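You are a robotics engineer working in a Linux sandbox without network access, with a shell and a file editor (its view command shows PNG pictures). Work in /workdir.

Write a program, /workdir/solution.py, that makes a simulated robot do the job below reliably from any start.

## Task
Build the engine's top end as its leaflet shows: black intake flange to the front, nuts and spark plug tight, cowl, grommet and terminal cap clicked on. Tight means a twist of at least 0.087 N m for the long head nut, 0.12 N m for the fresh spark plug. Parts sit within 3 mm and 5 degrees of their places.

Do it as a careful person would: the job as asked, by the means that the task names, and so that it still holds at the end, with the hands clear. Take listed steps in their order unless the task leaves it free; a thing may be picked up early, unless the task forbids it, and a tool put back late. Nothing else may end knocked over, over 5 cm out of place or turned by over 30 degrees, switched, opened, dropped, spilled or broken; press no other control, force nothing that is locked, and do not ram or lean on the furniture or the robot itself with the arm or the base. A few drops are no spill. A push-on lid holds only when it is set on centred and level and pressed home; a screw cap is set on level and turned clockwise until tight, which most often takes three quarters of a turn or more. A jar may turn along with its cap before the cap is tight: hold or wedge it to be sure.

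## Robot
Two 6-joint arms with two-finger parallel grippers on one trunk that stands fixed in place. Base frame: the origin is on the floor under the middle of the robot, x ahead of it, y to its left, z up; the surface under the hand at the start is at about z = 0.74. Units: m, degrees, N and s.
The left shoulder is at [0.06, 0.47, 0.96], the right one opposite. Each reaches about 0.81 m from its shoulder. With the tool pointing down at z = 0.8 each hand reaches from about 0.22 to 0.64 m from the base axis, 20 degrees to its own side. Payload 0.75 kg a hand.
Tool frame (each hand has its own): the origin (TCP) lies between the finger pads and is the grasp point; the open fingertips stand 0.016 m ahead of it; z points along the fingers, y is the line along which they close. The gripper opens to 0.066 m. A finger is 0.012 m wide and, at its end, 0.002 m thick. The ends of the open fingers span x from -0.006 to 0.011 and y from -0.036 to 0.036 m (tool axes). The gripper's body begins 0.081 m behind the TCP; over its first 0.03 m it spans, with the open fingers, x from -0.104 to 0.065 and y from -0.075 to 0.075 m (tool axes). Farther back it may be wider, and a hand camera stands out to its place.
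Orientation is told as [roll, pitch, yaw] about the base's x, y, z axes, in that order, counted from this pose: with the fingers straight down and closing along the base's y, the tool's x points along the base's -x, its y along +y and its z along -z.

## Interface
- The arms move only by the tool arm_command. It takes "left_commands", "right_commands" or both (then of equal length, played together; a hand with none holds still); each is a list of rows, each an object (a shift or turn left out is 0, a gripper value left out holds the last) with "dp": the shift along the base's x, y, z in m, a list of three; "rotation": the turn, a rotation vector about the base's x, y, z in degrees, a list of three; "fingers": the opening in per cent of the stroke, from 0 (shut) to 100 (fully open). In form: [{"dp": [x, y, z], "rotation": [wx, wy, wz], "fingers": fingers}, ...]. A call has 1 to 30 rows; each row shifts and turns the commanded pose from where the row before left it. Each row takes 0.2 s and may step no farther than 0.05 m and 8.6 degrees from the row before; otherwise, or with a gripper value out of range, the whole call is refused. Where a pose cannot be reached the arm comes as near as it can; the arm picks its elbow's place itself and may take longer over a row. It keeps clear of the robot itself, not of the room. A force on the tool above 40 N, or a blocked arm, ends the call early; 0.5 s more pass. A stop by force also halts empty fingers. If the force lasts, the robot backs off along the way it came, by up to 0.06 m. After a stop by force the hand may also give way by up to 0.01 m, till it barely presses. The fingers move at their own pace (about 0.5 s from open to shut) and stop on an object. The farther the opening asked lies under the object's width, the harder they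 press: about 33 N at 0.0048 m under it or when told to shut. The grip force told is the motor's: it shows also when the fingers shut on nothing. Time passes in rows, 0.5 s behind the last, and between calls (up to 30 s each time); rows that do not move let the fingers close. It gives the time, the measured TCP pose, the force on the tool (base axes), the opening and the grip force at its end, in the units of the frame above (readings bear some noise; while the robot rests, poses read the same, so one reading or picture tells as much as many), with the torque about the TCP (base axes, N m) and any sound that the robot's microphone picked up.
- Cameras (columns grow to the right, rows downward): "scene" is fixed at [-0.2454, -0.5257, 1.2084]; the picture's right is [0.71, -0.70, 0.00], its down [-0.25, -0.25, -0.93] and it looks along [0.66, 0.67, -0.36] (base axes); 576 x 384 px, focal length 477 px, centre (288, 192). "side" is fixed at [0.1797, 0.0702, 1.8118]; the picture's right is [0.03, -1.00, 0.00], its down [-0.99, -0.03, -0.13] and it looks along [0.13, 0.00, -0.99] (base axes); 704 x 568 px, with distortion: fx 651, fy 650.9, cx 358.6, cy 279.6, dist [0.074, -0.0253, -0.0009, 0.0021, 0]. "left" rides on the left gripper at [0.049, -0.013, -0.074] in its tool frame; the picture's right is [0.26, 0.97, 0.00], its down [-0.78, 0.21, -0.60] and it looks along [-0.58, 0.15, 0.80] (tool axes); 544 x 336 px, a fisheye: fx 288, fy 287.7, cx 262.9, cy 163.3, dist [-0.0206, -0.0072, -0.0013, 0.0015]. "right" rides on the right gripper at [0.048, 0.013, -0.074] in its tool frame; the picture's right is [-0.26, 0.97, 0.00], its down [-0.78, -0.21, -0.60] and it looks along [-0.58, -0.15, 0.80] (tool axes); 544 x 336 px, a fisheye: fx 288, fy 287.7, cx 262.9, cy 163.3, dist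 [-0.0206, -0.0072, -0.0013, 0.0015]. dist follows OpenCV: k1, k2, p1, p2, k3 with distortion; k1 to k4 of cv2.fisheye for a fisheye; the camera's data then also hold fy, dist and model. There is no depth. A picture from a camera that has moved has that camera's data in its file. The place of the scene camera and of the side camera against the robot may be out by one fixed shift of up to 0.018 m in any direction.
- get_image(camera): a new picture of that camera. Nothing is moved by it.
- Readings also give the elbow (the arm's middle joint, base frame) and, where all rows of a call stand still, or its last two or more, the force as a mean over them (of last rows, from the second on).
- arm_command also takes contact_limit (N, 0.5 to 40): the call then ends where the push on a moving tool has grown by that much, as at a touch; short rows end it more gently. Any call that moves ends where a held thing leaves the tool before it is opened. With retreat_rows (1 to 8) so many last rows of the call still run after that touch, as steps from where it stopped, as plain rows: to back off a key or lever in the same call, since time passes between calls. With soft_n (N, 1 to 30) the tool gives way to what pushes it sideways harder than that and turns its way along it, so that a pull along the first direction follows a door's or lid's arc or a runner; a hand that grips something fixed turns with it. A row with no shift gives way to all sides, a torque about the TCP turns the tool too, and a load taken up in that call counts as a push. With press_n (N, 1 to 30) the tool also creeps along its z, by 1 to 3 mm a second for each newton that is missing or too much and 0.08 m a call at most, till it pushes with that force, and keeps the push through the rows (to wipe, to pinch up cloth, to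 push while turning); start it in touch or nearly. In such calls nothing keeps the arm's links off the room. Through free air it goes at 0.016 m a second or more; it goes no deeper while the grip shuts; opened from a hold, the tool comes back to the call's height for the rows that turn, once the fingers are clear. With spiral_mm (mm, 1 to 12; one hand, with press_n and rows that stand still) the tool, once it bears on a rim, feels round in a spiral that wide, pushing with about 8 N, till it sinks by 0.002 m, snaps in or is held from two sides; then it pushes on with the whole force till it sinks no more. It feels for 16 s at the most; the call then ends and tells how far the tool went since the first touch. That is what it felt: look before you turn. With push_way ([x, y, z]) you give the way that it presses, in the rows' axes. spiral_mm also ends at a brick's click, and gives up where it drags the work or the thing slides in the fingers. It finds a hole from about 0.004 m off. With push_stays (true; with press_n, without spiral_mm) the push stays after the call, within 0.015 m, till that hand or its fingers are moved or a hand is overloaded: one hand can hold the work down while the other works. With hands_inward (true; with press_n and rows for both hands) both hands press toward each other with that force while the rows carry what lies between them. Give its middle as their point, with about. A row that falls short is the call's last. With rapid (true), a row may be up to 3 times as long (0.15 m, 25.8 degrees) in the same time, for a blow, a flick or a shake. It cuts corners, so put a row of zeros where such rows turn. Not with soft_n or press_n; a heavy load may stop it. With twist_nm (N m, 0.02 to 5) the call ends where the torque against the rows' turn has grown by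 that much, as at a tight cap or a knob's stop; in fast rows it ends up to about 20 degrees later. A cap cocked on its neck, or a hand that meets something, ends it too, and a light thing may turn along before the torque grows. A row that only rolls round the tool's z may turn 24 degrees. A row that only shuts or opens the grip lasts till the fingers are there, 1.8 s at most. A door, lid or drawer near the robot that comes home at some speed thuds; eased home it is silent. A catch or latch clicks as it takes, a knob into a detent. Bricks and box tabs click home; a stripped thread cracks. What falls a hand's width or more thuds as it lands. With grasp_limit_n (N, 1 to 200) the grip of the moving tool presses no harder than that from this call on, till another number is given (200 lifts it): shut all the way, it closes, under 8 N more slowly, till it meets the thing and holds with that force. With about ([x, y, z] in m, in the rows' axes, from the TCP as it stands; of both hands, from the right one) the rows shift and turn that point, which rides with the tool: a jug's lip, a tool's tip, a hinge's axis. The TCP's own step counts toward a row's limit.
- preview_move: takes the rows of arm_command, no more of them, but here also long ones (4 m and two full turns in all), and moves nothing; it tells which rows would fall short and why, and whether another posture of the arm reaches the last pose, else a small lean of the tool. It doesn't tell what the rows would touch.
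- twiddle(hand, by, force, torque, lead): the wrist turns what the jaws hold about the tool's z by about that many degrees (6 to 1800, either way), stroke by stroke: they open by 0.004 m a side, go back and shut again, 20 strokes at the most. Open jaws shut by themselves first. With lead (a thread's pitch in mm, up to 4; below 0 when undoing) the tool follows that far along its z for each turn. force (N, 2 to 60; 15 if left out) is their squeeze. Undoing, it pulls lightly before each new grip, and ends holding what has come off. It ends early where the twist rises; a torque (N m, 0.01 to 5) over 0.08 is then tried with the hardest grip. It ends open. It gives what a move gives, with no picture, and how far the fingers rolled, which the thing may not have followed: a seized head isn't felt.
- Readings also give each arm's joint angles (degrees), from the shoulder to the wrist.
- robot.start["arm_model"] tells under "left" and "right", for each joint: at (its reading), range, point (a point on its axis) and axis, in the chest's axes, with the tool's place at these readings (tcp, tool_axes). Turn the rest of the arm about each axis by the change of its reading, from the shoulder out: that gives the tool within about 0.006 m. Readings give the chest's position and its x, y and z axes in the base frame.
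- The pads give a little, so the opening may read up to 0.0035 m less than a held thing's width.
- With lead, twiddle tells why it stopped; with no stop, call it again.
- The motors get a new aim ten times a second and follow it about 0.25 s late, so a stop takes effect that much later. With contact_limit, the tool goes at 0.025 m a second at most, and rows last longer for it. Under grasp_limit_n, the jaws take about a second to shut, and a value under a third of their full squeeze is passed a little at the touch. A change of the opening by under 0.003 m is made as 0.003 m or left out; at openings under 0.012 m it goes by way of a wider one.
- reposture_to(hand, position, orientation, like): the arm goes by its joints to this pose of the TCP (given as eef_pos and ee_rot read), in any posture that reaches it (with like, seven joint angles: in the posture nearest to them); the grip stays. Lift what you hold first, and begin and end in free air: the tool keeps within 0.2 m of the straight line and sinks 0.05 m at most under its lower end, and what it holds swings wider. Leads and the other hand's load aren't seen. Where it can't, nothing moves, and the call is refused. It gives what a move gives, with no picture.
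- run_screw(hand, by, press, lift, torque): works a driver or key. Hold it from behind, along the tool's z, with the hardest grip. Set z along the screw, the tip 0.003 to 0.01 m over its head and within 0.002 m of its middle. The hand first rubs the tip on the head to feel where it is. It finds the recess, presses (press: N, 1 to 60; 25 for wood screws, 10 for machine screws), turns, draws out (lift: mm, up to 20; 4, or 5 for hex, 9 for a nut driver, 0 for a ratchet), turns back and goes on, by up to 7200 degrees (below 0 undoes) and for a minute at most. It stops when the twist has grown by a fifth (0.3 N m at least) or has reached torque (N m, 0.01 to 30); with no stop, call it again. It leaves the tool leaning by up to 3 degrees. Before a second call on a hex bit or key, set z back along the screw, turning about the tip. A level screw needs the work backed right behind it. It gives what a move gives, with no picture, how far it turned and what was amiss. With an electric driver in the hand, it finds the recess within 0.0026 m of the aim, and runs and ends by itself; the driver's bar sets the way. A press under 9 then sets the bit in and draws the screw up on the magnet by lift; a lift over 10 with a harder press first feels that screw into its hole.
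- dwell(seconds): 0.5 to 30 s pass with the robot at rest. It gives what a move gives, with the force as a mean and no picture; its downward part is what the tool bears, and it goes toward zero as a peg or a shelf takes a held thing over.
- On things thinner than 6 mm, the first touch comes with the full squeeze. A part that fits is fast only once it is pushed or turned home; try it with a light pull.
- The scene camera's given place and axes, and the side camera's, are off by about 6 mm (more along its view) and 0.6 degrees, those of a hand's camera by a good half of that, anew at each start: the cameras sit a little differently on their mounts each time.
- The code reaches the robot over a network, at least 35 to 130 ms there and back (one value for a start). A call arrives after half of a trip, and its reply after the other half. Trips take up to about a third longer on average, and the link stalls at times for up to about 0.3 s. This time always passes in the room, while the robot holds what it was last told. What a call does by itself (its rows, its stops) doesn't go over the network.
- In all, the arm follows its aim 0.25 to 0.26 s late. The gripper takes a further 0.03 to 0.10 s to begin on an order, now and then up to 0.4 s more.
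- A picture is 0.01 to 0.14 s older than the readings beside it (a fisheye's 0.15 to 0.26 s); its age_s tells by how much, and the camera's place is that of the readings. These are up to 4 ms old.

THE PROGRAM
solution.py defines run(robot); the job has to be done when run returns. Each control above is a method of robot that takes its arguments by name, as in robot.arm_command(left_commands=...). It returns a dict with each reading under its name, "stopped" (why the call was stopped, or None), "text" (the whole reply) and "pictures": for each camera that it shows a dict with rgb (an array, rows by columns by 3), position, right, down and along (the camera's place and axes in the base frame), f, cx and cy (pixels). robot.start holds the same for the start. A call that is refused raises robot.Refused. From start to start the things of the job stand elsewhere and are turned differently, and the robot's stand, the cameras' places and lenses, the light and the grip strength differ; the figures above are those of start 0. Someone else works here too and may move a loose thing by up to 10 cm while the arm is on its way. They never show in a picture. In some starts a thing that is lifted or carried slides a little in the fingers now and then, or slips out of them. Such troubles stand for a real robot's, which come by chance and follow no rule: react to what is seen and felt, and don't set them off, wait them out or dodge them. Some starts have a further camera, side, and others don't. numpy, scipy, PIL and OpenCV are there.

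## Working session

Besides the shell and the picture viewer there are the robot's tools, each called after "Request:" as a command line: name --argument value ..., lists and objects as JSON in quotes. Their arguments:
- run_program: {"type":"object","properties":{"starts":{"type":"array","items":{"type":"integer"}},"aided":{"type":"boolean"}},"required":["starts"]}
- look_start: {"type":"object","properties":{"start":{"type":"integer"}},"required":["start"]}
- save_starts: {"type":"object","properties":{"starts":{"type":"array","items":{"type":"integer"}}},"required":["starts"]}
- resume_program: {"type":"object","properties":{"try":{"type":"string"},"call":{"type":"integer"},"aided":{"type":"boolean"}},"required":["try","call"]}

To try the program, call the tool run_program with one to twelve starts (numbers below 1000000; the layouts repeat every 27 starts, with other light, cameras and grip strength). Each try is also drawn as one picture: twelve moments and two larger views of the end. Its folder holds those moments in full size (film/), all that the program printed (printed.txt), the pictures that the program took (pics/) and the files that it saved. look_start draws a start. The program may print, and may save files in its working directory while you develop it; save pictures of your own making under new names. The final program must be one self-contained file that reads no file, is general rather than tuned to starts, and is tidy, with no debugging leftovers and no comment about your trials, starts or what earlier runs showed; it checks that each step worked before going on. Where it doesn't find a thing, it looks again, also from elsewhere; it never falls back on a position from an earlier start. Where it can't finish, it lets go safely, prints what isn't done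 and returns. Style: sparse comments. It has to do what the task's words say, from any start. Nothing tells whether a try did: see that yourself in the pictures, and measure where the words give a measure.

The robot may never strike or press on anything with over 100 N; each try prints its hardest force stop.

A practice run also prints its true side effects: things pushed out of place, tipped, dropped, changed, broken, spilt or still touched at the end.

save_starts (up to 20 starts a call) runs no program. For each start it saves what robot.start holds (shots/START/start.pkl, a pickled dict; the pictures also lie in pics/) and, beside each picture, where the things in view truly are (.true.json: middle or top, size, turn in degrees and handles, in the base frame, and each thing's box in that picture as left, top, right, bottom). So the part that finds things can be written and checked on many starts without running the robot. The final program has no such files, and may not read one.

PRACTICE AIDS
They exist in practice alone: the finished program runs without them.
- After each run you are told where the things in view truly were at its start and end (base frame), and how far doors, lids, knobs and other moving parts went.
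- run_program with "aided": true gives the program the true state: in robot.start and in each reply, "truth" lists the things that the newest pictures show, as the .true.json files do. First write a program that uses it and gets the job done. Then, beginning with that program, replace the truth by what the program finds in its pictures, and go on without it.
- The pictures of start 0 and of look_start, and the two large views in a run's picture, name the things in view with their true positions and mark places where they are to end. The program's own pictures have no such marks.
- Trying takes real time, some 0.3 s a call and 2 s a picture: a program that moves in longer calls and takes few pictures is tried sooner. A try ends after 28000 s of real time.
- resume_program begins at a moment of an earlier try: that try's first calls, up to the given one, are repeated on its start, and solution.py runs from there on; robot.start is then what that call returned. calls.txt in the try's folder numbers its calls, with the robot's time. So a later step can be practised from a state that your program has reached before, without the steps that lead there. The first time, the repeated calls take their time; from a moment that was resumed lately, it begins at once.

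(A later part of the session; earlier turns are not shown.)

```bash
cd /workdir/w; cat src/a_geom.py src/f_room.py src/h_start.py
```

```text
"""Builds the top end of a small engine with two arms and their hand cameras.

Lengths are in mm. The world frame stands on the table under the cylinder's axis, x toward the leaflet.
"""
from functools import cached_property, lru_cache
from itertools import islice

import cv2
import numpy as np
from scipy.optimize import least_squares
from scipy.spatial.transform import Rotation


class Trouble(Exception):
    """A step did not go as it should."""


class Missing(Trouble):
    """A part is nowhere to be seen."""


# ---------------------------------------------------------------- poses

def shift(x=0.0, y=0.0, z=0.0):
    T = np.eye(4)
    T[:3, 3] = x, y, z
    return T


def turn(axis, degrees):
    a = np.radians(degrees)
    T = np.zeros(np.shape(a) + (4, 4)) + np.eye(4)
    i, j = {'x': (1, 2), 'y': (2, 0), 'z': (0, 1)}[axis]
    T[..., i, i] = T[..., j, j] = np.cos(a)
    T[..., j, i] = np.sin(a)
    T[..., i, j] = -np.sin(a)
    return T


def inverse(T):
    return np.linalg.inv(T)


def carry(T, points):
    return np.asarray(points) @ np.swapaxes(T[..., :3, :3], -1, -2) + (T[:3, 3] if T.ndim == 2 else T[..., None, :3, 3])


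def nudged(T, d):
    """T turned about its own origin by d[:3] (degrees) and shifted by d[3:], both in the parent's axes."""
    out = T.copy()
    out[:3, :3] = cv2.Rodrigues(np.radians(np.array(d[:3], float)))[0] @ T[:3, :3]
    out[:3, 3] += d[3:]
    return out


def offset(A, B):
    """The nudge that takes B to A."""
    rotation = Rotation.from_matrix(A[..., :3, :3] @ np.swapaxes(B[..., :3, :3], -1, -2))
    return np.concatenate([rotation.as_rotvec(degrees=True), A[..., :3, 3] - B[..., :3, 3]], -1)


def norm(v):
    return np.sqrt(np.einsum('...i,...i->...', v, v))


def unit(v):
    return v / (norm(v)[..., None] + 1e-12)


def heading(v):
    return np.degrees(np.arctan2(v[..., 1], v[..., 0]))


def lean(T):
    """Angle between a pose's z and the upright."""
    return np.degrees(np.arccos(np.clip(T[..., 2, 2], -1, 1)))


def wrapped(degrees, period=360.0):
    return (degrees + period / 2) % period - period / 2


DOWN = turn('y', 180)


# ---------------------------------------------------------------- arm geometry, from the shoulder

UPPER_ARM, ELBOW_SET, FOREARM, HAND = 300.0, 59.55, 300.0, 199.72
JOINT_LOW = np.array([-170, -95, 27, -165, 13, -168])
JOINT_HIGH = np.array([170, 66, 165, 165, 120, 168])


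def links(q):
    """Poses of the elbow, the wrist and the tool."""
    q = np.moveaxis(np.asarray(q, float), -1, 0)
    elbow = turn('z', q[0]) @ turn('y', q[1]) @ shift(ELBOW_SET, 0, UPPER_ARM) @ turn('y', q[2])
    wrist = elbow @ shift(z=FOREARM) @ turn('z', q[3]) @ turn('y', q[4])
    return elbow, wrist, wrist @ turn('z', q[5]) @ shift(z=HAND)


def joints_for(T):
    """Joint angles for tool poses, elbow up and wrist bent forward; the arm is stretched where they are out of reach."""
    w = T[..., :3, 3] - HAND * T[..., :3, 2]
    upper, bend = np.hypot(UPPER_ARM, ELBOW_SET), np.arctan2(ELBOW_SET, UPPER_ARM)
    c = (norm(w) ** 2 - upper ** 2 - FOREARM ** 2) / (2 * upper * FOREARM)
    e = np.arccos(np.clip(c, -1, 1))
    q0 = heading(w)
    q1 = np.degrees(np.arctan2(norm(w[..., :2]), w[..., 2])
                    - np.arctan2(FOREARM * np.sin(e), upper + FOREARM * np.cos(e)) - bend)
    q2 = np.degrees(e + bend)
    M = turn('y', -q1 - q2) @ turn('z', -q0) @ T
    return np.stack([q0, q1, q2, heading(M[..., :2, 2]), lean(M),
                     np.degrees(np.arctan2(M[..., 2, 1], -M[..., 2, 0]))], -1)


def joint_margin(q):
    return np.minimum(q - JOINT_LOW, JOINT_HIGH - q).min(-1)


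def weight_torques(q):
    """Rough torque of the arm's own weight on each joint, N m."""
    q = np.asarray(q, float)
    elbow, wrist, tool = links(q)
    e, w = elbow[..., :3, 3], wrist[..., :3, 3]
    hand = (tool @ [-10, 0, -90, 1])[..., :3]
    masses = [(1, 0.8, 0.7 * e), (2, 0.75, 0.45 * e + 0.55 * w), (5, 0.75, hand)]
    joints = [(1, 0 * e, elbow[..., :3, 1]), (2, e, elbow[..., :3, 1]), (3, e, elbow[..., :3, 2]), (4, w, wrist[..., :3, 1])]
    out = np.zeros_like(q)
    for j, origin, axis in joints:
        for last, mass, centre in masses:
            if last >= j:
                arm = centre - origin
                out[..., j] += mass * 9.81e-3 * (arm[..., 0] * axis[..., 1] - arm[..., 1] * axis[..., 0])
    return out


# ---------------------------------------------------------------- keeping clear

def skin(solids, pitch):
    """Points spread over the faces of four-sided solids."""
    points = []
    for solid in solids:
        low, high = solid.corners[:4], solid.corners[4:]
        for t in np.linspace(0, 1, int(norm(high - low).max() / pitch) + 2):
            ring = low + t * (high - low)
            for a, b in zip(ring, np.roll(ring, -1, 0)):
                points.append(np.linspace(a, b, int(norm(b - a) / pitch) + 1, endpoint=False))
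    return np.concatenate(points)


PALM_SOLIDS = [Solid(rectangle(76, 150), -135, -79, show=''), Solid(rectangle(36, 66, x=50), -115, -78, show=''),
               Solid(rectangle(70, 56, x=-70), -150, -88, show=''), Solid(rectangle(70, 70), -230, -135, show='')]
PALM = skin(PALM_SOLIDS, 18)
BALLS = np.array([(0, 0, -5, 38), (0, 35, -55, 38), (0, -35, -55, 38), (0, 45, -105, 45), (0, -45, -105, 45),
                  (-72, 0, -115, 45), (45, 0, -92, 38), (0, 0, -165, 48)], float)


@lru_cache
def finger_skin(gap, pitch):
    return skin(finger_solids(gap), pitch)


def hand_shape(gap):
    return Shape(*finger_solids(gap, 's'), *PALM_SOLIDS)


def forearm(arm, Q):
    elbow, wrist, _ = (arm.base @ T for T in links(Q))
    t = np.linspace(0, 1, 9)[:, None]
    return elbow[..., None, :3, 3] * t + wrist[..., None, :3, 3] * (1 - t)


def balls(arm, Q):
    return np.concatenate([carry(arm.calibration.hand(Q), BALLS[:, :3]), forearm(arm, Q)], -2), np.r_[BALLS[:, 3], [45] * 9]


def apart(arm, Q, other, q=None):
    """Room between this arm, at each of the readings Q, and the other."""
    (here, r), (there, s) = balls(arm, Q), balls(other, other.q if q is None else q)
    return (norm(here[..., None, :] - there) - r[:, None] - s).min((-1, -2))


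def widened(image, radius):
    return cv2.dilate(image, cv2.getStructuringElement(cv2.MORPH_ELLIPSE, (2 * radius + 1,) * 2))


class Relief:
    """The height of everything on the table on a 1 mm grid, and how deep the robot would reach into it."""
    CORNER, SIZE = np.array([-400, -480]), (840, 1120)

    def __init__(self, bodies, floor):
        self.heights = floor.copy()
        for body in bodies:
            for solid in body.shape.solids:
                corners, T = carry(body.pose, solid.corners), body.pose @ solid.place
                cells = np.clip(corners[:, :2] - self.CORNER, 0, np.array(self.SIZE) - 2)
                (x0, y0), (x1, y1) = cells.min(0).astype(int), cells.max(0).astype(int) + 2
                mask = np.zeros((x1 - x0, y1 - y0), np.uint8)
                cv2.fillConvexPoly(mask, cv2.convexHull(np.round(cells - [x0, y0]).astype(np.int32)[:, ::-1].copy()), 1)
                if lean(T) < 10 and solid.holes and solid.holes[0][2] > 10:
                    cv2.circle(mask, tuple(np.round(T[:2, 3] - self.CORNER - [x0, y0]).astype(int)[::-1].tolist()), int(solid.holes[0][2]), 0, -1)
                patch = self.heights[x0:x1, y0:y1]
                patch[mask > 0] = np.maximum(patch[mask > 0], corners[:, 2].max())
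        self.maps = {0: self.heights}

    def depth(self, points, margin):
        if margin not in self.maps:
            self.maps[margin] = widened(self.heights, margin)
        i = np.clip(np.nan_to_num(points[..., :2] - self.CORNER + 0.5), 0, np.array(self.SIZE) - 1).astype(np.int32)
        return np.maximum(self.maps[margin][i[..., 0], i[..., 1]] - points[..., 2], 0).max(-1)

    def arm_depth(self, arm, Q, margin=0):
        palm = carry(arm.calibration.hand(Q), PALM) - [0, 0, 4 + margin]
        return np.maximum(self.depth(palm, 10 + margin), self.depth(forearm(arm, Q) - [0, 0, 40 + margin], 36))

    def reach_depth(self, arm, Q, margin):
        """The same for the whole arm with its fingers and its load."""
        points = finger_skin(round(arm.gap), 9)
        if arm.held:
            points = np.r_[points, carry(arm.held.local, arm.held.shape.corners[::2])]
        fingers = carry(arm.calibration.hand(Q), points) - [0, 0, margin]
        return np.maximum(self.depth(fingers, 4 + margin), self.arm_depth(arm, Q, margin))


def raised(q, height):
    """Joint readings with the hand that much higher, drawn in where the arm would have to stretch."""
    T = shift(z=height) @ links(q)[2]
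    wrist = T[:3, 3] - HAND * T[:3, 2]
    T[:2, 3] -= unit(wrist[:2]) * max(0, norm(wrist[:2]) - np.sqrt(max(590 ** 2 - wrist[2] ** 2, 0)))
    up = joints_for(T)
    return np.clip(np.where(np.abs(up - q) < 60, up, q), JOINT_LOW + 3, JOINT_HIGH - 3) if height else q


def route(arm, goal, relief):
    """Way points to the goal by the joints, and how near the way comes to anything."""
    start, best = arm.q, None
    for first, last in sorted(np.ndindex(5, 5), key=sum):
        stops = [start, raised(start, 55 * first), raised(goal, 55 * last), goal]
        Q = np.concatenate([arm.arc(b, a, pace=0.5) for a, b in zip(stops, stops[1:])])
        gap = apart(arm, Q, arm.rig.other(arm))
        risk = np.maximum(relief.reach_depth(arm, Q, 1), -gap)
        cost = 30 * risk.sum() + relief.reach_depth(arm, Q, 14).sum() + np.maximum(25 - gap, 0).sum() + 0.5 * len(Q)
        if best is None or cost < best[0]:
            best = cost, stops, risk[2:-2].max(initial=0)
        if cost <= 0.5 * len(Q):
            break
    return best[1:]


def travel(arm, goal, relief):
    stops, risk = route(arm, goal, relief)
    if risk > 6:
        raise Trouble(f'the {arm.side} arm has no free way')
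    pace, arm.drift = 0.7 if arm.held else 1.0, np.eye(4)
    if not arm.follow(np.concatenate([arm.arc(b, a, pace) for a, b in zip(stops, stops[1:]) if np.abs(a - b).max() > 0.01] or [[goal]])):
        raise Trouble(f'the {arm.side} arm was stopped on its way')
    arm.resync(goal)


# ---------------------------------------------------------------- getting to know the arms

def fit_fingers(arm):
    """Finds where the camera truly sits against the fingers."""
    views = []
    for gap in WIDE, 34:
        arm.fingers(gap)
        views.append(arm.look())
    arm.fingers(WIDE)
    hand = Frame(np.eye(4))
    camera, pairs = Frame(arm.mount, parent=hand), []
    for view in views:
        view.camera = camera
        view.clear[3:-3, 3:-3] = True
        pairs.append((view, Frame(np.eye(4), finger_lines(view.gap), hand)))
    best, expected = (0.0, arm.mount), {camera: (arm.mount, spread(1.0, 4.0))}
    for guess in np.r_[np.zeros((1, 3)), 4 * np.eye(3), -4 * np.eye(3)]:
        camera.local = shift(*guess) @ arm.mount
        support, _ = refine(pairs, expected, reaches=(24, 18, 14, 10, 8, 6, 4, 3, 2, 1.5, 1.5))
        best = max(best, (share(support), camera.local), key=lambda b: b[0])
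        if best[0] > 0.85:
            break
    if best[0] > 0.7:
        arm.mount = best[1]
    return best[0] > 0.7


def fit_view(view, bodies, blockers=(), reach=6, turns=(0,)):
    """Corrects the hand's pose in a view by things whose places are known. Gives the support and the information."""
    start, best = view.hand.local, None
    edges = np.concatenate([np.c_[carry(b.pose, e[:, :3]), e[:, 3:] @ b.pose[:3, :3].T]
                            for b in bodies for e in [view.outline(b, list(bodies) + list(blockers))]])
    if len(edges) < 30:
        return 0.0, np.zeros((6, 6))
    middle, eye, shifts = edges[:, :3].mean(0), view.eye, square_grid(reach).reshape(-1, 2)

    def swung(T, rotation):
        return shift(*eye) @ nudged(np.eye(4), np.r_[rotation, 0, 0, 0]) @ shift(*-eye) @ T
    for angle in turns:
        view.hand.local = swung(start, unit(middle - eye) * angle)
        scores, here = view.matches(np.eye(4), edges, shifts), view.project(middle)
        if best is None or scores.max() > best[0]:
            there = here + shifts[scores.argmax()]
            best = scores.max(), swung(view.hand.local, np.degrees(np.cross(view.ray(there), view.ray(here))))
    view.hand.local = best[1]
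    loose = spread(reach / 8, reach / 3)
    reaches = (8, 6, 5) * (reach > 20) + (4, 3, 2, 1.5, 1.5)
    support, information = refine([(view, b) for b in bodies], {view.hand: (start, loose)}, blockers, reaches)
    return share(support), information


def camera_poses(arm, target, distances, elevations, azimuths, rolls):
    """Hand poses whose camera has the target just clear of the fingertips, and the numbers that made each."""
    grid = np.stack(np.meshgrid(distances, elevations, azimuths, rolls, indexing='ij'), -1).reshape(-1, 4)
    way = unit(TIP + [8, 0, 10] - arm.mount[:3, 3])
    aim = np.eye(4)
    aim[:3, :3] = np.array([np.cross([0, 1, 0], way), np.cross(way, np.cross([0, 1, 0], way)), way])
    aim[:3, :3] = unit(aim[:3, :3])
    back = np.zeros((len(grid), 4, 4)) + np.eye(4)
    back[:, 2, 3] = -grid[:, 0]
    return tool_pose(target, grid[:, 2], 90 - grid[:, 1], grid[:, 3]) @ back @ aim @ shift(*-arm.mount[:3, 3]), grid


def aim(arm, target, distance, elevation, azimuth, roll=0):
    """Looks at the target from above all things, as nearly from there as the arm can."""
    azimuth += heading(np.subtract(target, arm.base[:3, 3]))
    poses, grid = camera_poses(arm, target, distance + np.array([0, 30, 60]), elevation + np.arange(-24, 25, 6),
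                               azimuth + np.arange(-20, 21, 10), [roll])
    Q = arm.calibration.joints(poses)
    cost = norm((grid - [distance, elevation, azimuth, roll]) / [3, 1, 1, 1])
    cost[(joint_margin(Q) < 4) | (poses[:, 2, 3] < STUD_TOP + 45)] = np.inf
    if np.isinf(cost.min()):
        return None
    arm.follow(arm.arc(Q[cost.argmin()]))
    return arm.look()


def blue_patches(view):
    """Middle and size of each blue patch on the table, the largest first."""
    _, red, blue = np.moveaxis(view.tints, -1, 0)
    mask = ((blue - red > 0.75) & (blue > 0.35) & view.clear).astype(np.uint8)
    count, labels = cv2.connectedComponents(cv2.dilate(mask, np.ones((15, 15), np.uint8)))
    for k in np.argsort(-np.bincount(labels[mask > 0], minlength=count))[:4]:
        uv = np.argwhere((labels == k) & (mask > 0))[:, ::-1]
        if len(uv) > 120:
            middle, size, _ = cv2.minAreaRect(view.on_level(uv, 5)[:, :2].astype(np.float32))
            if norm(np.array(middle)) < 240:
                yield np.array(middle), size


def find_engine(arm, engine):
    """Sets the world frame by the engine on its blue plate."""
    targets, tried = [(0, 20), (-60, -80), (-60, 120), (80, -80), (80, 120)], []
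    while targets:
        tried.append(targets.pop(0))
        view = aim(arm, (*tried[-1], 0), 400, 55, 0)
        for middle, size in blue_patches(view) if view else []:
            if norm(np.subtract(tried, middle)).min() > 20:
                targets.insert(0, middle)
            if 85 < min(size) and max(size) < 165:
                start, moved = view.hand.local, shift(*[9.75, 0] - middle)
                view.hand.local = moved @ start
                support, information = fit_view(view, [engine], reach=30, turns=np.arange(-12, 13, 3))
                if support > 0.55:
                    arm.calibration = Calibration(moved @ arm.calibration.shoulder)
                    arm.calibration.learn(view.q, view.hand.local, information)
                    return True
                view.hand.local = start
    return False


def calibrate(arm, engine):
    for place in ((300, 55, 0, 0), (260, 65, 30, 0), (260, 60, -30, 0), (240, 75, 0, 60), (240, 75, 0, -60), (230, 45, 20, 20),
                  (230, 40, -25, -20), (210, 55, 45, 0), (300, 35, 0, 0), (210, 55, -45, 0), (190, 50, 0, 0)):
        view = aim(arm, (0, 0, 85), *place)
        if view:
            early = len(arm.calibration.sights) < 6
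            support, information = fit_view(view, [engine], reach=40 if early else 12, turns=np.arange(-6, 7, 3) if early else (0,))
            if support > 0.6:
                arm.calibration.learn(view.q, view.hand.local, information)
    return len(arm.calibration.sights) >= 7
```

```bash
cd /workdir/w; cat src/m_hands.py src/n_run.py
```

```text
# ---------------------------------------------------------------- handling

def probes(part):
    """Points round a held part's foot, in the hand's frame."""
    return carry(part.local, np.c_[circle(min(part.kind.radius, 28), count=4), np.zeros(4)])


def slides_of(part):
    """A held part's pose in the hand, and the poses that it may have slid to."""
    pivot = shift(*TIP - [0, 0, 3])
    yield part.local
    if part.kind.period == 60:
        yield from part.local @ turn('z', [30, 15, -15])
    yield from pivot @ turn('y', [10, -10, 22, -22, 36, -36]) @ inverse(pivot) @ part.local
    yield from (shift(x, 0, z) @ part.local for x, z in circle(4.5, count=6))


def measure(arm, watcher, anchors):
    """Finds the hand against the anchors, and the held part in the hand."""
    part, own = arm.held, arm.look()
    views = [own] + ([watcher.look()] if watcher else [])
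    part.parent, fingers = own.hand, Frame(np.eye(4), hand_shape(own.gap), own.hand)
    free = {view.hand: (view.hand.local, spread(0.25, 0.8)) for view in views}
    known = [(view, body) for view in views for body in anchors] + [(view, fingers) for view in views[1:]]
    refine(known, free, [fingers, part], (7, 5, 4, 3, 2, 1.5))
    pairs, loose, best = [(view, part) for view in views], spread([2, 5, 2], [1.5, 0.7, 1.5]), (-1, None, None)
    before = part.local
    for guess in list(slides_of(part)):
        part.local = guess
        support = share(refine(pairs, {part: (guess, loose)}, anchors + [fingers], (7, 5, 4, 3, 2, 1.5, 1.5))[0])
        if support > best[0] + 0.03:
            best = support, guess, part.local
        if best[0] > part.kind.sure + 0.2:
            break
    part.local, free[part] = best[2], (best[1], loose)
    support = refine(known + pairs, free, [fingers], (3, 2, 1.5, 1.5))[0]
    shot(views, [part, fingers] + anchors, part)
    log('measure', ' '.join('%.2f/%d' % support[k] for k in pairs), 'anchors', ' '.join('%.2f' % share({k: v for k, v in support.items() if k[0] is w and k[1] is not part} or {0: (0, 0)}) for w in views), 'hand', offset(own.hand.local, free[own.hand][0]).round(1), 'grip', offset(part.local, before).round(1), 'at', part.pose[:3, 3].round(1), 'lean %.1f gap %.1f' % (lean(part.pose), own.gap), 'F', arm.reading('force').round(), error_of(part))
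    part.parent = arm
    for view in views:
        view.arm.trust(view)
    if share({pair: support[pair] for pair in pairs}) < 0.7 * part.kind.sure:
        part.local = before
        raise Trouble(f'the {part.kind.name} does not show in the fingers')


def lift(arm, height):
    """Straight up as far as the arm reaches."""
    path = arm.line(shift(z=height) @ arm.hand)
    arm.follow(path[np.cumprod(joint_margin(path) > -3) > 0])


def release(arm):
    part = arm.held
    arm.relax()
    part.local, part.parent, arm.held = part.pose, None, None
    arm.fingers(arm.gap + 9)
    lift(arm, max(carry(part.pose, part.shape.corners)[:, 2].max() - carry(arm.hand, TIP)[2], 0) + 16)


def pick(bench, arm, part, way, views):
    kind, relief = part.kind, bench.relief()
    grasp, width = kind.tools[way], kind.widths[way]
    T = part.pose @ grasp
    rise = max(relief.reach_depth(arm, arm.calibration.joints(T), 6), carry(part.pose, part.shape.corners)[:, 2].max() - carry(T, TIP)[2]) + 12
    travel(arm, arm.calibration.joints(shift(z=rise) @ T), relief)
    view, around = arm.look(), neighbours(bench.bodies(), part.middle)
    fit(part, views + [view], around, spread(2, 1.5))
    support, count = refine([(view, part)], {}, around, (1.5,))[0][view, part]
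    log('last look %.2f/%d' % (support, count), offset(view.hand.local, arm.hand).round(1), error_of(part))
    if support < 0.6 * kind.sure and count > 15 and not part.doubted:
        shot([view], [part], part)
        part.doubted = True
        raise Trouble(f'the {kind.name} seems to have moved')
    arm.trust(view)
    T = part.pose @ grasp
    pinch = 2.0 * (kind.height < 3 and bench.relief([part]).depth(carry(T, finger_skin(width, 4)) - [0, 0, 1], 0) > 0)
    arm.fingers(width + 8)
    for _ in range(4):
        arm.steer(shift(z=4.5) @ T)
        arm.home_in(shift(z=4.5) @ T, TIP[None], 0.7, tries=5)
        arm.steer(shift(z=-pinch) @ T)
        miss = carry(arm.hand, TIP) - carry(T, TIP)
        log('at grasp', miss.round(1), 'pinch', pinch, 'F', arm.reading('force').round())
        if norm(miss[:2]) < 1.3 and -2 - pinch < miss[2] < 1 - pinch / 2:
            break
    arm.fingers(width - 4 if kind is GROMMET else 0, kind.squeeze)
    log('gap %.1f for' % arm.gap, width, 'force', arm.reading('grip_force'))
    if abs(arm.gap - width + 1.5) > 3.5:
        arm.fingers(width + 8)
        lift(arm, rise)
        raise Trouble(f'the fingers missed the {kind.name}')
    on_engine = part.foot > DECK - 10
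    part.local = inverse(arm.hand) @ part.pose
    part.local[1, 3] = inverse(grasp)[1, 3]
    part.parent, part.doubted, arm.held, arm.held_gap = arm, False, part, arm.gap
    lift(arm, bench.relief().depth(part.pose[None, :3, 3], 30) + 12 if on_engine else rise + 8)


def set_down(bench, arm, goal, look=True):
    part = arm.held
    travel(arm, arm.calibration.joints(shift(z=22) @ goal @ inverse(part.local)), bench.relief())
    if look:
        measure(arm, None, neighbours(bench.bodies(), goal[:3, 3], 110))
    T = goal @ inverse(part.local)
    arm.steer(shift(z=4) @ T)
    arm.home_in(shift(z=4) @ T, probes(part), 0.7, tries=5)
    arm.steer(shift(z=-0.7) @ T)
    log('set down', offset(part.pose, goal).round(1), 'F', arm.reading('force').round())
    release(arm)
    part.local = shift(*(part.middle - carry(goal, [0, 0, part.kind.height / 2]))[:2]) @ goal


def watch(bench, arm, poses):
    """Puts the other arm where its camera has a good view of the held part as this arm brings it to these poses."""
    part, watcher, relief = arm.held, bench.rig.other(arm), bench.relief()
    target = carry(poses[0], [0, 0, min(part.kind.height / 2, 8)])
    views, grid = camera_poses(watcher, target, [170, 200, 240], np.arange(10, 61, 10),
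                               heading(target - watcher.base[:3, 3]) + np.arange(-60, 61, 15), [-40, 0, 40])
    Q, hand = watcher.calibration.joints(views), poses[0] @ inverse(part.local)
    ok = np.flatnonzero(joint_margin(Q) > 4)
    for pose in poses:
        ok = ok[apart(watcher, Q[ok], arm, arm.calibration.joints(pose @ inverse(part.local))) > 15] if len(ok) else ok
    ok = ok[relief.reach_depth(watcher, Q[ok], 10) == 0] if len(ok) else ok
    if not len(ok):
        return None
    own = unit(target - carry(hand, arm.mount[:3, 3]))
    blockers = [Frame(hand, hand_shape(arm.gap))] + bench.stack()
    points = carry(poses[0], part.shape.edges[::len(part.shape.edges) // 60 + 1, :3])
    cost = {}
    for i in ok:
        if tuple(grid[i, :3]) not in cost:
            eye = carry(views[i], watcher.mount[:3, 3])
            cost[tuple(grid[i, :3])] = (100 * np.any([hidden(body, points, eye) for body in blockers], 0).mean()
                                        + 40 * (unit(target - eye) @ own) ** 2 + 0.15 * grid[i, 0] + 0.4 * abs(grid[i, 1] - 28))
    best = min(ok, key=lambda i: cost[tuple(grid[i, :3])] + 0.1 * abs(grid[i, 3]))
    log('watch', grid[best].round(), round(cost[tuple(grid[best, :3])]))
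    travel(watcher, Q[best], relief)
    return watcher


def swing(arm, pose, tool, start, end):
    """Joint readings that carry the tool clockwise round a part's axis, from one angle to another."""
    angles = np.linspace(start, end, int(abs(end - start) / 7.6) + 2)[1:]
    path = arm.joints(pose @ turn('z', -angles) @ tool)
    if joint_margin(path).min() < -6:
        raise Trouble(f'the {arm.side} arm cannot turn that far')
    return list(path)


def lower(bench, arm, seat, goal):
    """Brings the held part over its seat and threads it down to where it can be let go. Gives the arm that watched."""
    part, stack, end = arm.held, bench.stack(), seat.z + seat.drop

    def at(z, aside=(0, 0)):
        return shift(*aside, z - goal[2, 3]) @ goal

    def descend(z):
        while part.foot > z + 2:
            stop = part.foot - (part.foot - z) / np.ceil((part.foot - z) / 30)
            arm.steer(at(stop) @ inverse(part.local), step=10)
            measure(arm, watcher, stack)
            if part.foot > stop + 5:
                raise Trouble(f'the {part.kind.name} sticks on its way down')
            if stop < z + 1:
                break

    watcher = watch(bench, arm, [at(seat.gates[0][0] + 8), at(seat.clear + 16), goal] + [goal @ turn('z', -60)] * bool(seat.lead))
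    travel(arm, arm.calibration.joints(at(seat.clear + 16) @ inverse(part.local)), bench.relief())
    measure(arm, watcher, stack)
    for top, bottom in seat.gates:
        descend(top + 7)
        for k in range(8):
            hover = at(top + 2.3, 0.3 * np.sqrt(k) * np.array([np.cos(2.4 * k), np.sin(2.4 * k)])) @ inverse(part.local)
            arm.steer(hover)
            if top == seat.gates[0][0]:
                arm.home_in(hover, probes(part), 0.5, 1.2, tries=8)
            log('hover', offset(part.pose, at(top)).round(1))
            arm.steer(shift(z=bottom - part.foot) @ arm.hand, step=10)
            if seat.lead:
                arm.follow(swing(arm, at(bottom + 1), inverse(part.local), 0, 60))
            measure(arm, watcher, stack)
            if (top - part.foot > min((top - end) / 2, 2.5) and norm((part.pose - goal)[:2, 3]) < 2.5
                    and lean(part.pose) < (25 if part.kind is WASHER else 7)):
                break
            lift(arm, top + 5 - part.foot)
        else:
            raise Trouble(f'the {part.kind.name} does not go on')
    if not seat.lead:
        descend(end)
    return watcher


def best_tool(bench, part, place, tools, widths, costs, stroke=False):
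    """The arm, the turn about a place and the tool that suit best for working on a mounted part."""
    relief, options = bench.relief([part]), []
    for arm in bench.rig.arms:
        cost = effort(arm, place @ EVERY_15[:, None] @ tools, widths, 30, relief, relief) + costs
        cost = over_a_stroke(cost) if stroke else cost
        options.append((cost.min(), arm, *np.unravel_index(cost.argmin(), cost.shape)))
    cost, arm, i, way = min(options, key=lambda option: option[0])
    log('best tool', arm.side, round(cost), 'yaw', 15 * i, 'tilt %.0f' % lean(tools[way] @ DOWN))
    if np.isinf(cost):
        raise Trouble(f'no arm can work on the {part.kind.name}')
    return arm, EVERY_15[i], way


def approach(bench, arm, T):
    """Brings the empty hand over T and finds it there against the engine."""
    bench.park(bench.rig.other(arm))
    arm.fingers(WIDE)
    relief = bench.relief()
    travel(arm, arm.calibration.joints(shift(z=relief.reach_depth(arm, arm.calibration.joints(T), 6) + 14) @ T), relief)
    view = arm.look()
    before = view.hand.local
    bench.learn(view)
    log('approach', offset(view.hand.local, before).round(1))


def tighten(bench, seat):
    """Runs a nut or plug down in strokes of a sixth of a turn. Once it is tight, the fingers ride up on its corners."""
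    part, kind = seat.part, seat.kind
    flats = kind.widths[0]
    ways = kind.widths == flats
    z, tools = min(part.foot, seat.z + seat.drop), kind.tools[ways]
    arm, yaw, way = best_tool(bench, part, seat.pose, tools, kind.widths[ways] + 2, kind.costs[ways], stroke=True)
    tool, opening = tools[way], flats + 9.5

    def place():
        return shift(z=z - seat.z) @ seat.pose @ yaw
    middle = place() @ turn('z', -30) @ tool
    approach(bench, arm, middle)
    arm.fingers(opening)
    arm.steer(middle)
    arm.follow(swing(arm, place(), tool, 30, 0))
    narrowest, stalls, gaps = flats - 0.3, 0, []
    for stroke in range(int(6 * seat.drop / seat.lead) + 30):
        arm.resync(arm.joints(place() @ tool))
        pause = 53 if stroke % 2 else 23
        arm.follow([0] + swing(arm, place(), tool, 0, pause), grasp_limit_n=FIRM[kind] if stalls else 12)
        gap = arm.gap
        arm.follow(swing(arm, place(), tool, pause, 60) + [opening] + swing(arm, place(), tool, 60, 0))
        gaps.append(gap)
        stalls += gap > narrowest + 0.055 * flats
        narrowest, z = min(narrowest, gap), max(z - seat.lead / 6, seat.z)
        if stalls == 4 or gap < flats - 3:
            break
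    log('strokes', len(gaps), ' '.join('%.1f' % g for g in gaps))
    lift(arm, kind.height + 10)
    part.local = place()
    return stalls == 4


def press_home(bench, seat, limit):
    """Presses on the top of a part with both fingertips."""
    part, gap = seat.part, PRESS_GAP[seat.kind]
    corner, tilts = TIP + [4.7, 0, 0], np.arange(12, 61, 6)
    tools = tool_pose((0, 0, part.kind.height), 0, tilts) @ shift(*-corner)
    place = shift(*part.pose[:3, 3])
    arm, yaw, way = best_tool(bench, part, place, tools, np.full(len(tools), gap - 7), 0.5 * tilts)
    T = place @ yaw @ tools[way]
    approach(bench, arm, T)
    arm.fingers(gap)
    arm.steer(shift(z=4) @ T)
    arm.home_in(shift(z=4) @ T, corner[None], 0.6)
    arm.steer(shift(z=-1) @ T)
    for _ in range(16):
        force, miss = arm.reading('force'), carry(arm.hand, corner) - carry(T, corner)
        log('press', miss.round(1), force.round(), bench.rig.clicks)
        if force[2] > limit or miss[2] < -9 or not arm.shove(corner, np.r_[0.4 * force[:2], -3.5]):
            break
    arm.relax()
    lift(arm, 30)


FIRM = {NUT: 26, PLUG: 20}
PRESS_GAP = {COWL: 30.7, GROMMET: 27.5, CAP: 3.0}


# ---------------------------------------------------------------- the job

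class Job:
    def __init__(self, robot):
        self.rig = Rig(robot)
        self.bench, self.seats = Bench(self.rig), seats()

    def get_ready(self):
        for arm in self.rig.arms:
            arm.reset(arm.parked)
        for arm in self.rig.arms:
            if not (any(fit_fingers(arm) for _ in range(3)) and find_engine(arm, self.bench.engine) and calibrate(arm, self.bench.engine)):
                raise Trouble(f'the {arm.side} camera could not find the engine')
            self.bench.park(arm)
        self.bench.survey(Bench.WHOLE)

    def deliver(self, seat):
        """Takes a part one leg of its way: to a place for a new grip, or to its seat."""
        bench, kind = self.bench, seat.kind
        planners = [Planner(bench, part, seat) for part in bench.find(kind)]
        if not planners:
            raise Missing(f'the {kind.name} cannot be found')
        planner = min(planners, key=lambda p: min(p.at_rest(arm).min() for arm in self.rig.arms) - 100 * p.part.staged)
        part, looked = planner.part, {}
        cost, arm, way, twin, stage = planner.first_leg()
        while arm not in looked:
            looked[arm] = bench.examine(arm, part)
            cost, arm, way, twin, stage = planner.first_leg()
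        if np.isinf(cost):
            raise Trouble(f'no arm can take the {kind.name}')
        bench.park(self.rig.other(arm))
        part.local = part.local @ twin
        pick(bench, arm, part, way, looked[arm])
        grip = inverse(part.local)[None], kind.widths[[way]]
        if stage is not None:
            set_down(bench, arm, stage[planner.at_stage(arm, stage, *grip).argmin()])
            part.staged = True
            return
        poses, cost = planner.at_seat(arm, *grip)
        watcher = lower(bench, arm, seat, poses[cost.argmin()])
        release(arm)
        seat.part, part.mounted = part, True
        arm.fingers(WIDE)
        self.check(seat, [arm.look()] + ([watcher.look()] if watcher else []))

    def close_looks(self, seat):
        """A picture of the seat from each arm."""
        views, relief = [], self.bench.relief()
        for arm in self.rig.arms:
            self.bench.park(self.rig.other(arm))
            arm.fingers(WIDE)
            views.append(self.bench.vantage(arm, seat.pose[:3, 3] + [0, 0, 5], 130 + seat.kind.radius, 35, 0, relief))
        return [view for view in views if view]

    def check(self, seat, views):
        """Finds the seat's part in the views. Where it is not on its seat, it counts as loose again or as lost."""
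        part, kind, stack = seat.part, seat.kind, self.bench.stack()
        anchors = [body for body in stack if body is not part]
        refine([(view, body) for view in views for body in anchors], {view.hand: (view.hand.local, spread(0.25, 0.8)) for view in views}, stack)
        level = seat.pose @ turn('z', heading(part.pose[:, 0]))
        guesses = [level, part.pose] + [shift(z=z) @ level for z in (2, seat.drop)]
        if seat.lead:
            guesses = [guess @ turn('z', yaw) for guess in guesses for yaw in (0, 20, 40)]
        best = -1, None
        for guess in guesses:
            part.local = guess
            support = share(refine([(view, part) for view in views], {part: (guess, spread([1.5, 1.5, 5], 1))}, stack)[0])
            best = (support, part.local) if support > best[0] + 0.02 else best
        support, part.local = best
        shot(views, stack, part)
        miss = part.pose[:3, 3] - seat.pose[:3, 3]
        log('check', kind.name, '%.2f' % support, miss.round(1), 'lean %.1f yaw %.0f' % (lean(part.pose), heading(part.pose[:, 0])), error_of(part))
        seen = support > 0.7 * kind.sure
        if not (seen and norm(miss[:2]) < 3 and miss[2] < seat.drop + 2.5 and lean(part.pose) < (25 if kind.height < 3 else 7)):
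            seat.part, part.mounted = None, False
            if not seen:
                self.bench.forget(part)
            raise Trouble(f'the {kind.name} is not on its seat')
        return miss[2]

    def secure(self, seat):
        """Tightens the seat's part or clicks it on, where it needs that. True once it holds."""
        if seat.lead:
            tight = tighten(self.bench, seat)
            return self.check(seat, self.close_looks(seat)) < 1.2 and tight
        if seat.kind in PRESS_GAP:
            for limit in 27, 34:
                press_home(self.bench, seat, limit)
                if self.rig.clicks > seat.clicks:
                    break
            self.check(seat, self.close_looks(seat))
            if self.rig.clicks == seat.clicks:
                seat.part.mounted, seat.part = False, None
                return False
        return True

    def free_hands(self, seat):
        """After trouble: sets down what is still held, or writes it off as lost."""
        for arm in self.rig.arms:
            part = arm.held
            if part and not arm.slipped:
                if norm(part.pose[:2, 3]) < 50:
                    lift(arm, max(seat.clear + 14 - part.foot, 5))
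                planner, grip = Planner(self.bench, part, seat), (inverse(part.local)[None], np.array([arm.gap]))
                poses = np.concatenate(list(planner.stages()) or [part.pose[None]])
                cost = planner.at_stage(arm, poses, *grip)[:, 0] + 0.02 * norm(poses[:, :2, 3] - part.pose[:2, 3])
                set_down(self.bench, arm, poses[cost.argmin()], look=False)
            elif part:
                part.local, part.parent, arm.held, arm.slipped = part.pose, None, None, False
                arm.fingers(arm.held_gap + 8)
                lift(arm, 30)
                if norm((part.pose - seat.pose)[:2, 3]) < 8:
                    part.local = shift(z=seat.drop) @ seat.pose @ turn('z', heading(part.pose[:, 0]))
                    seat.part, part.mounted = part, True
                    self.check(seat, self.close_looks(seat))
                else:
                    self.bench.forget(part)

    def mount(self, seat):
        below = [s.part for s in self.seats if s.done and s.kind is CENTRED_ON.get(seat.kind)]
        if below:
            seat.pose[:2, 3] = below[0].pose[:2, 3]
        for _ in range(14):
            try:
                self.free_hands(seat)
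                if seat.part is None:
                    seat.clicks = self.rig.clicks
                    self.deliver(seat)
                if seat.part and self.secure(seat):
                    seat.done = True
                    return
            except Missing:
                raise
            except Trouble as trouble:
                log('TROUBLE', trouble)
                print(f'Trying again: {trouble}.')
        raise Trouble(f'the {seat.kind.name} could not be fitted')

    def stand_clear(self):
        seat = next((seat for seat in self.seats if not seat.done), self.seats[-1])
        for step in [lambda: self.free_hands(seat)] * 2 + [lambda arm=arm: self.bench.park(arm) for arm in self.rig.arms]:
            try:
                step()
            except Trouble as trouble:
                print(f'While standing clear: {trouble}.')


CENTRED_ON = {PLUG: HEAD, COWL: HEAD, GROMMET: COWL, CAP: PLUG}


def run(robot):
    job = Job(robot)
    try:
        job.get_ready()
        for seat in job.seats:
            job.mount(seat)
    except Trouble as trouble:
        print(f'Stopped: {trouble}.')
    job.stand_clear()
    left = [seat.kind.name for seat in job.seats if not seat.done]
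    print('Not done: ' + ', '.join(left) + '.' if left else 'The top end is built.')
```

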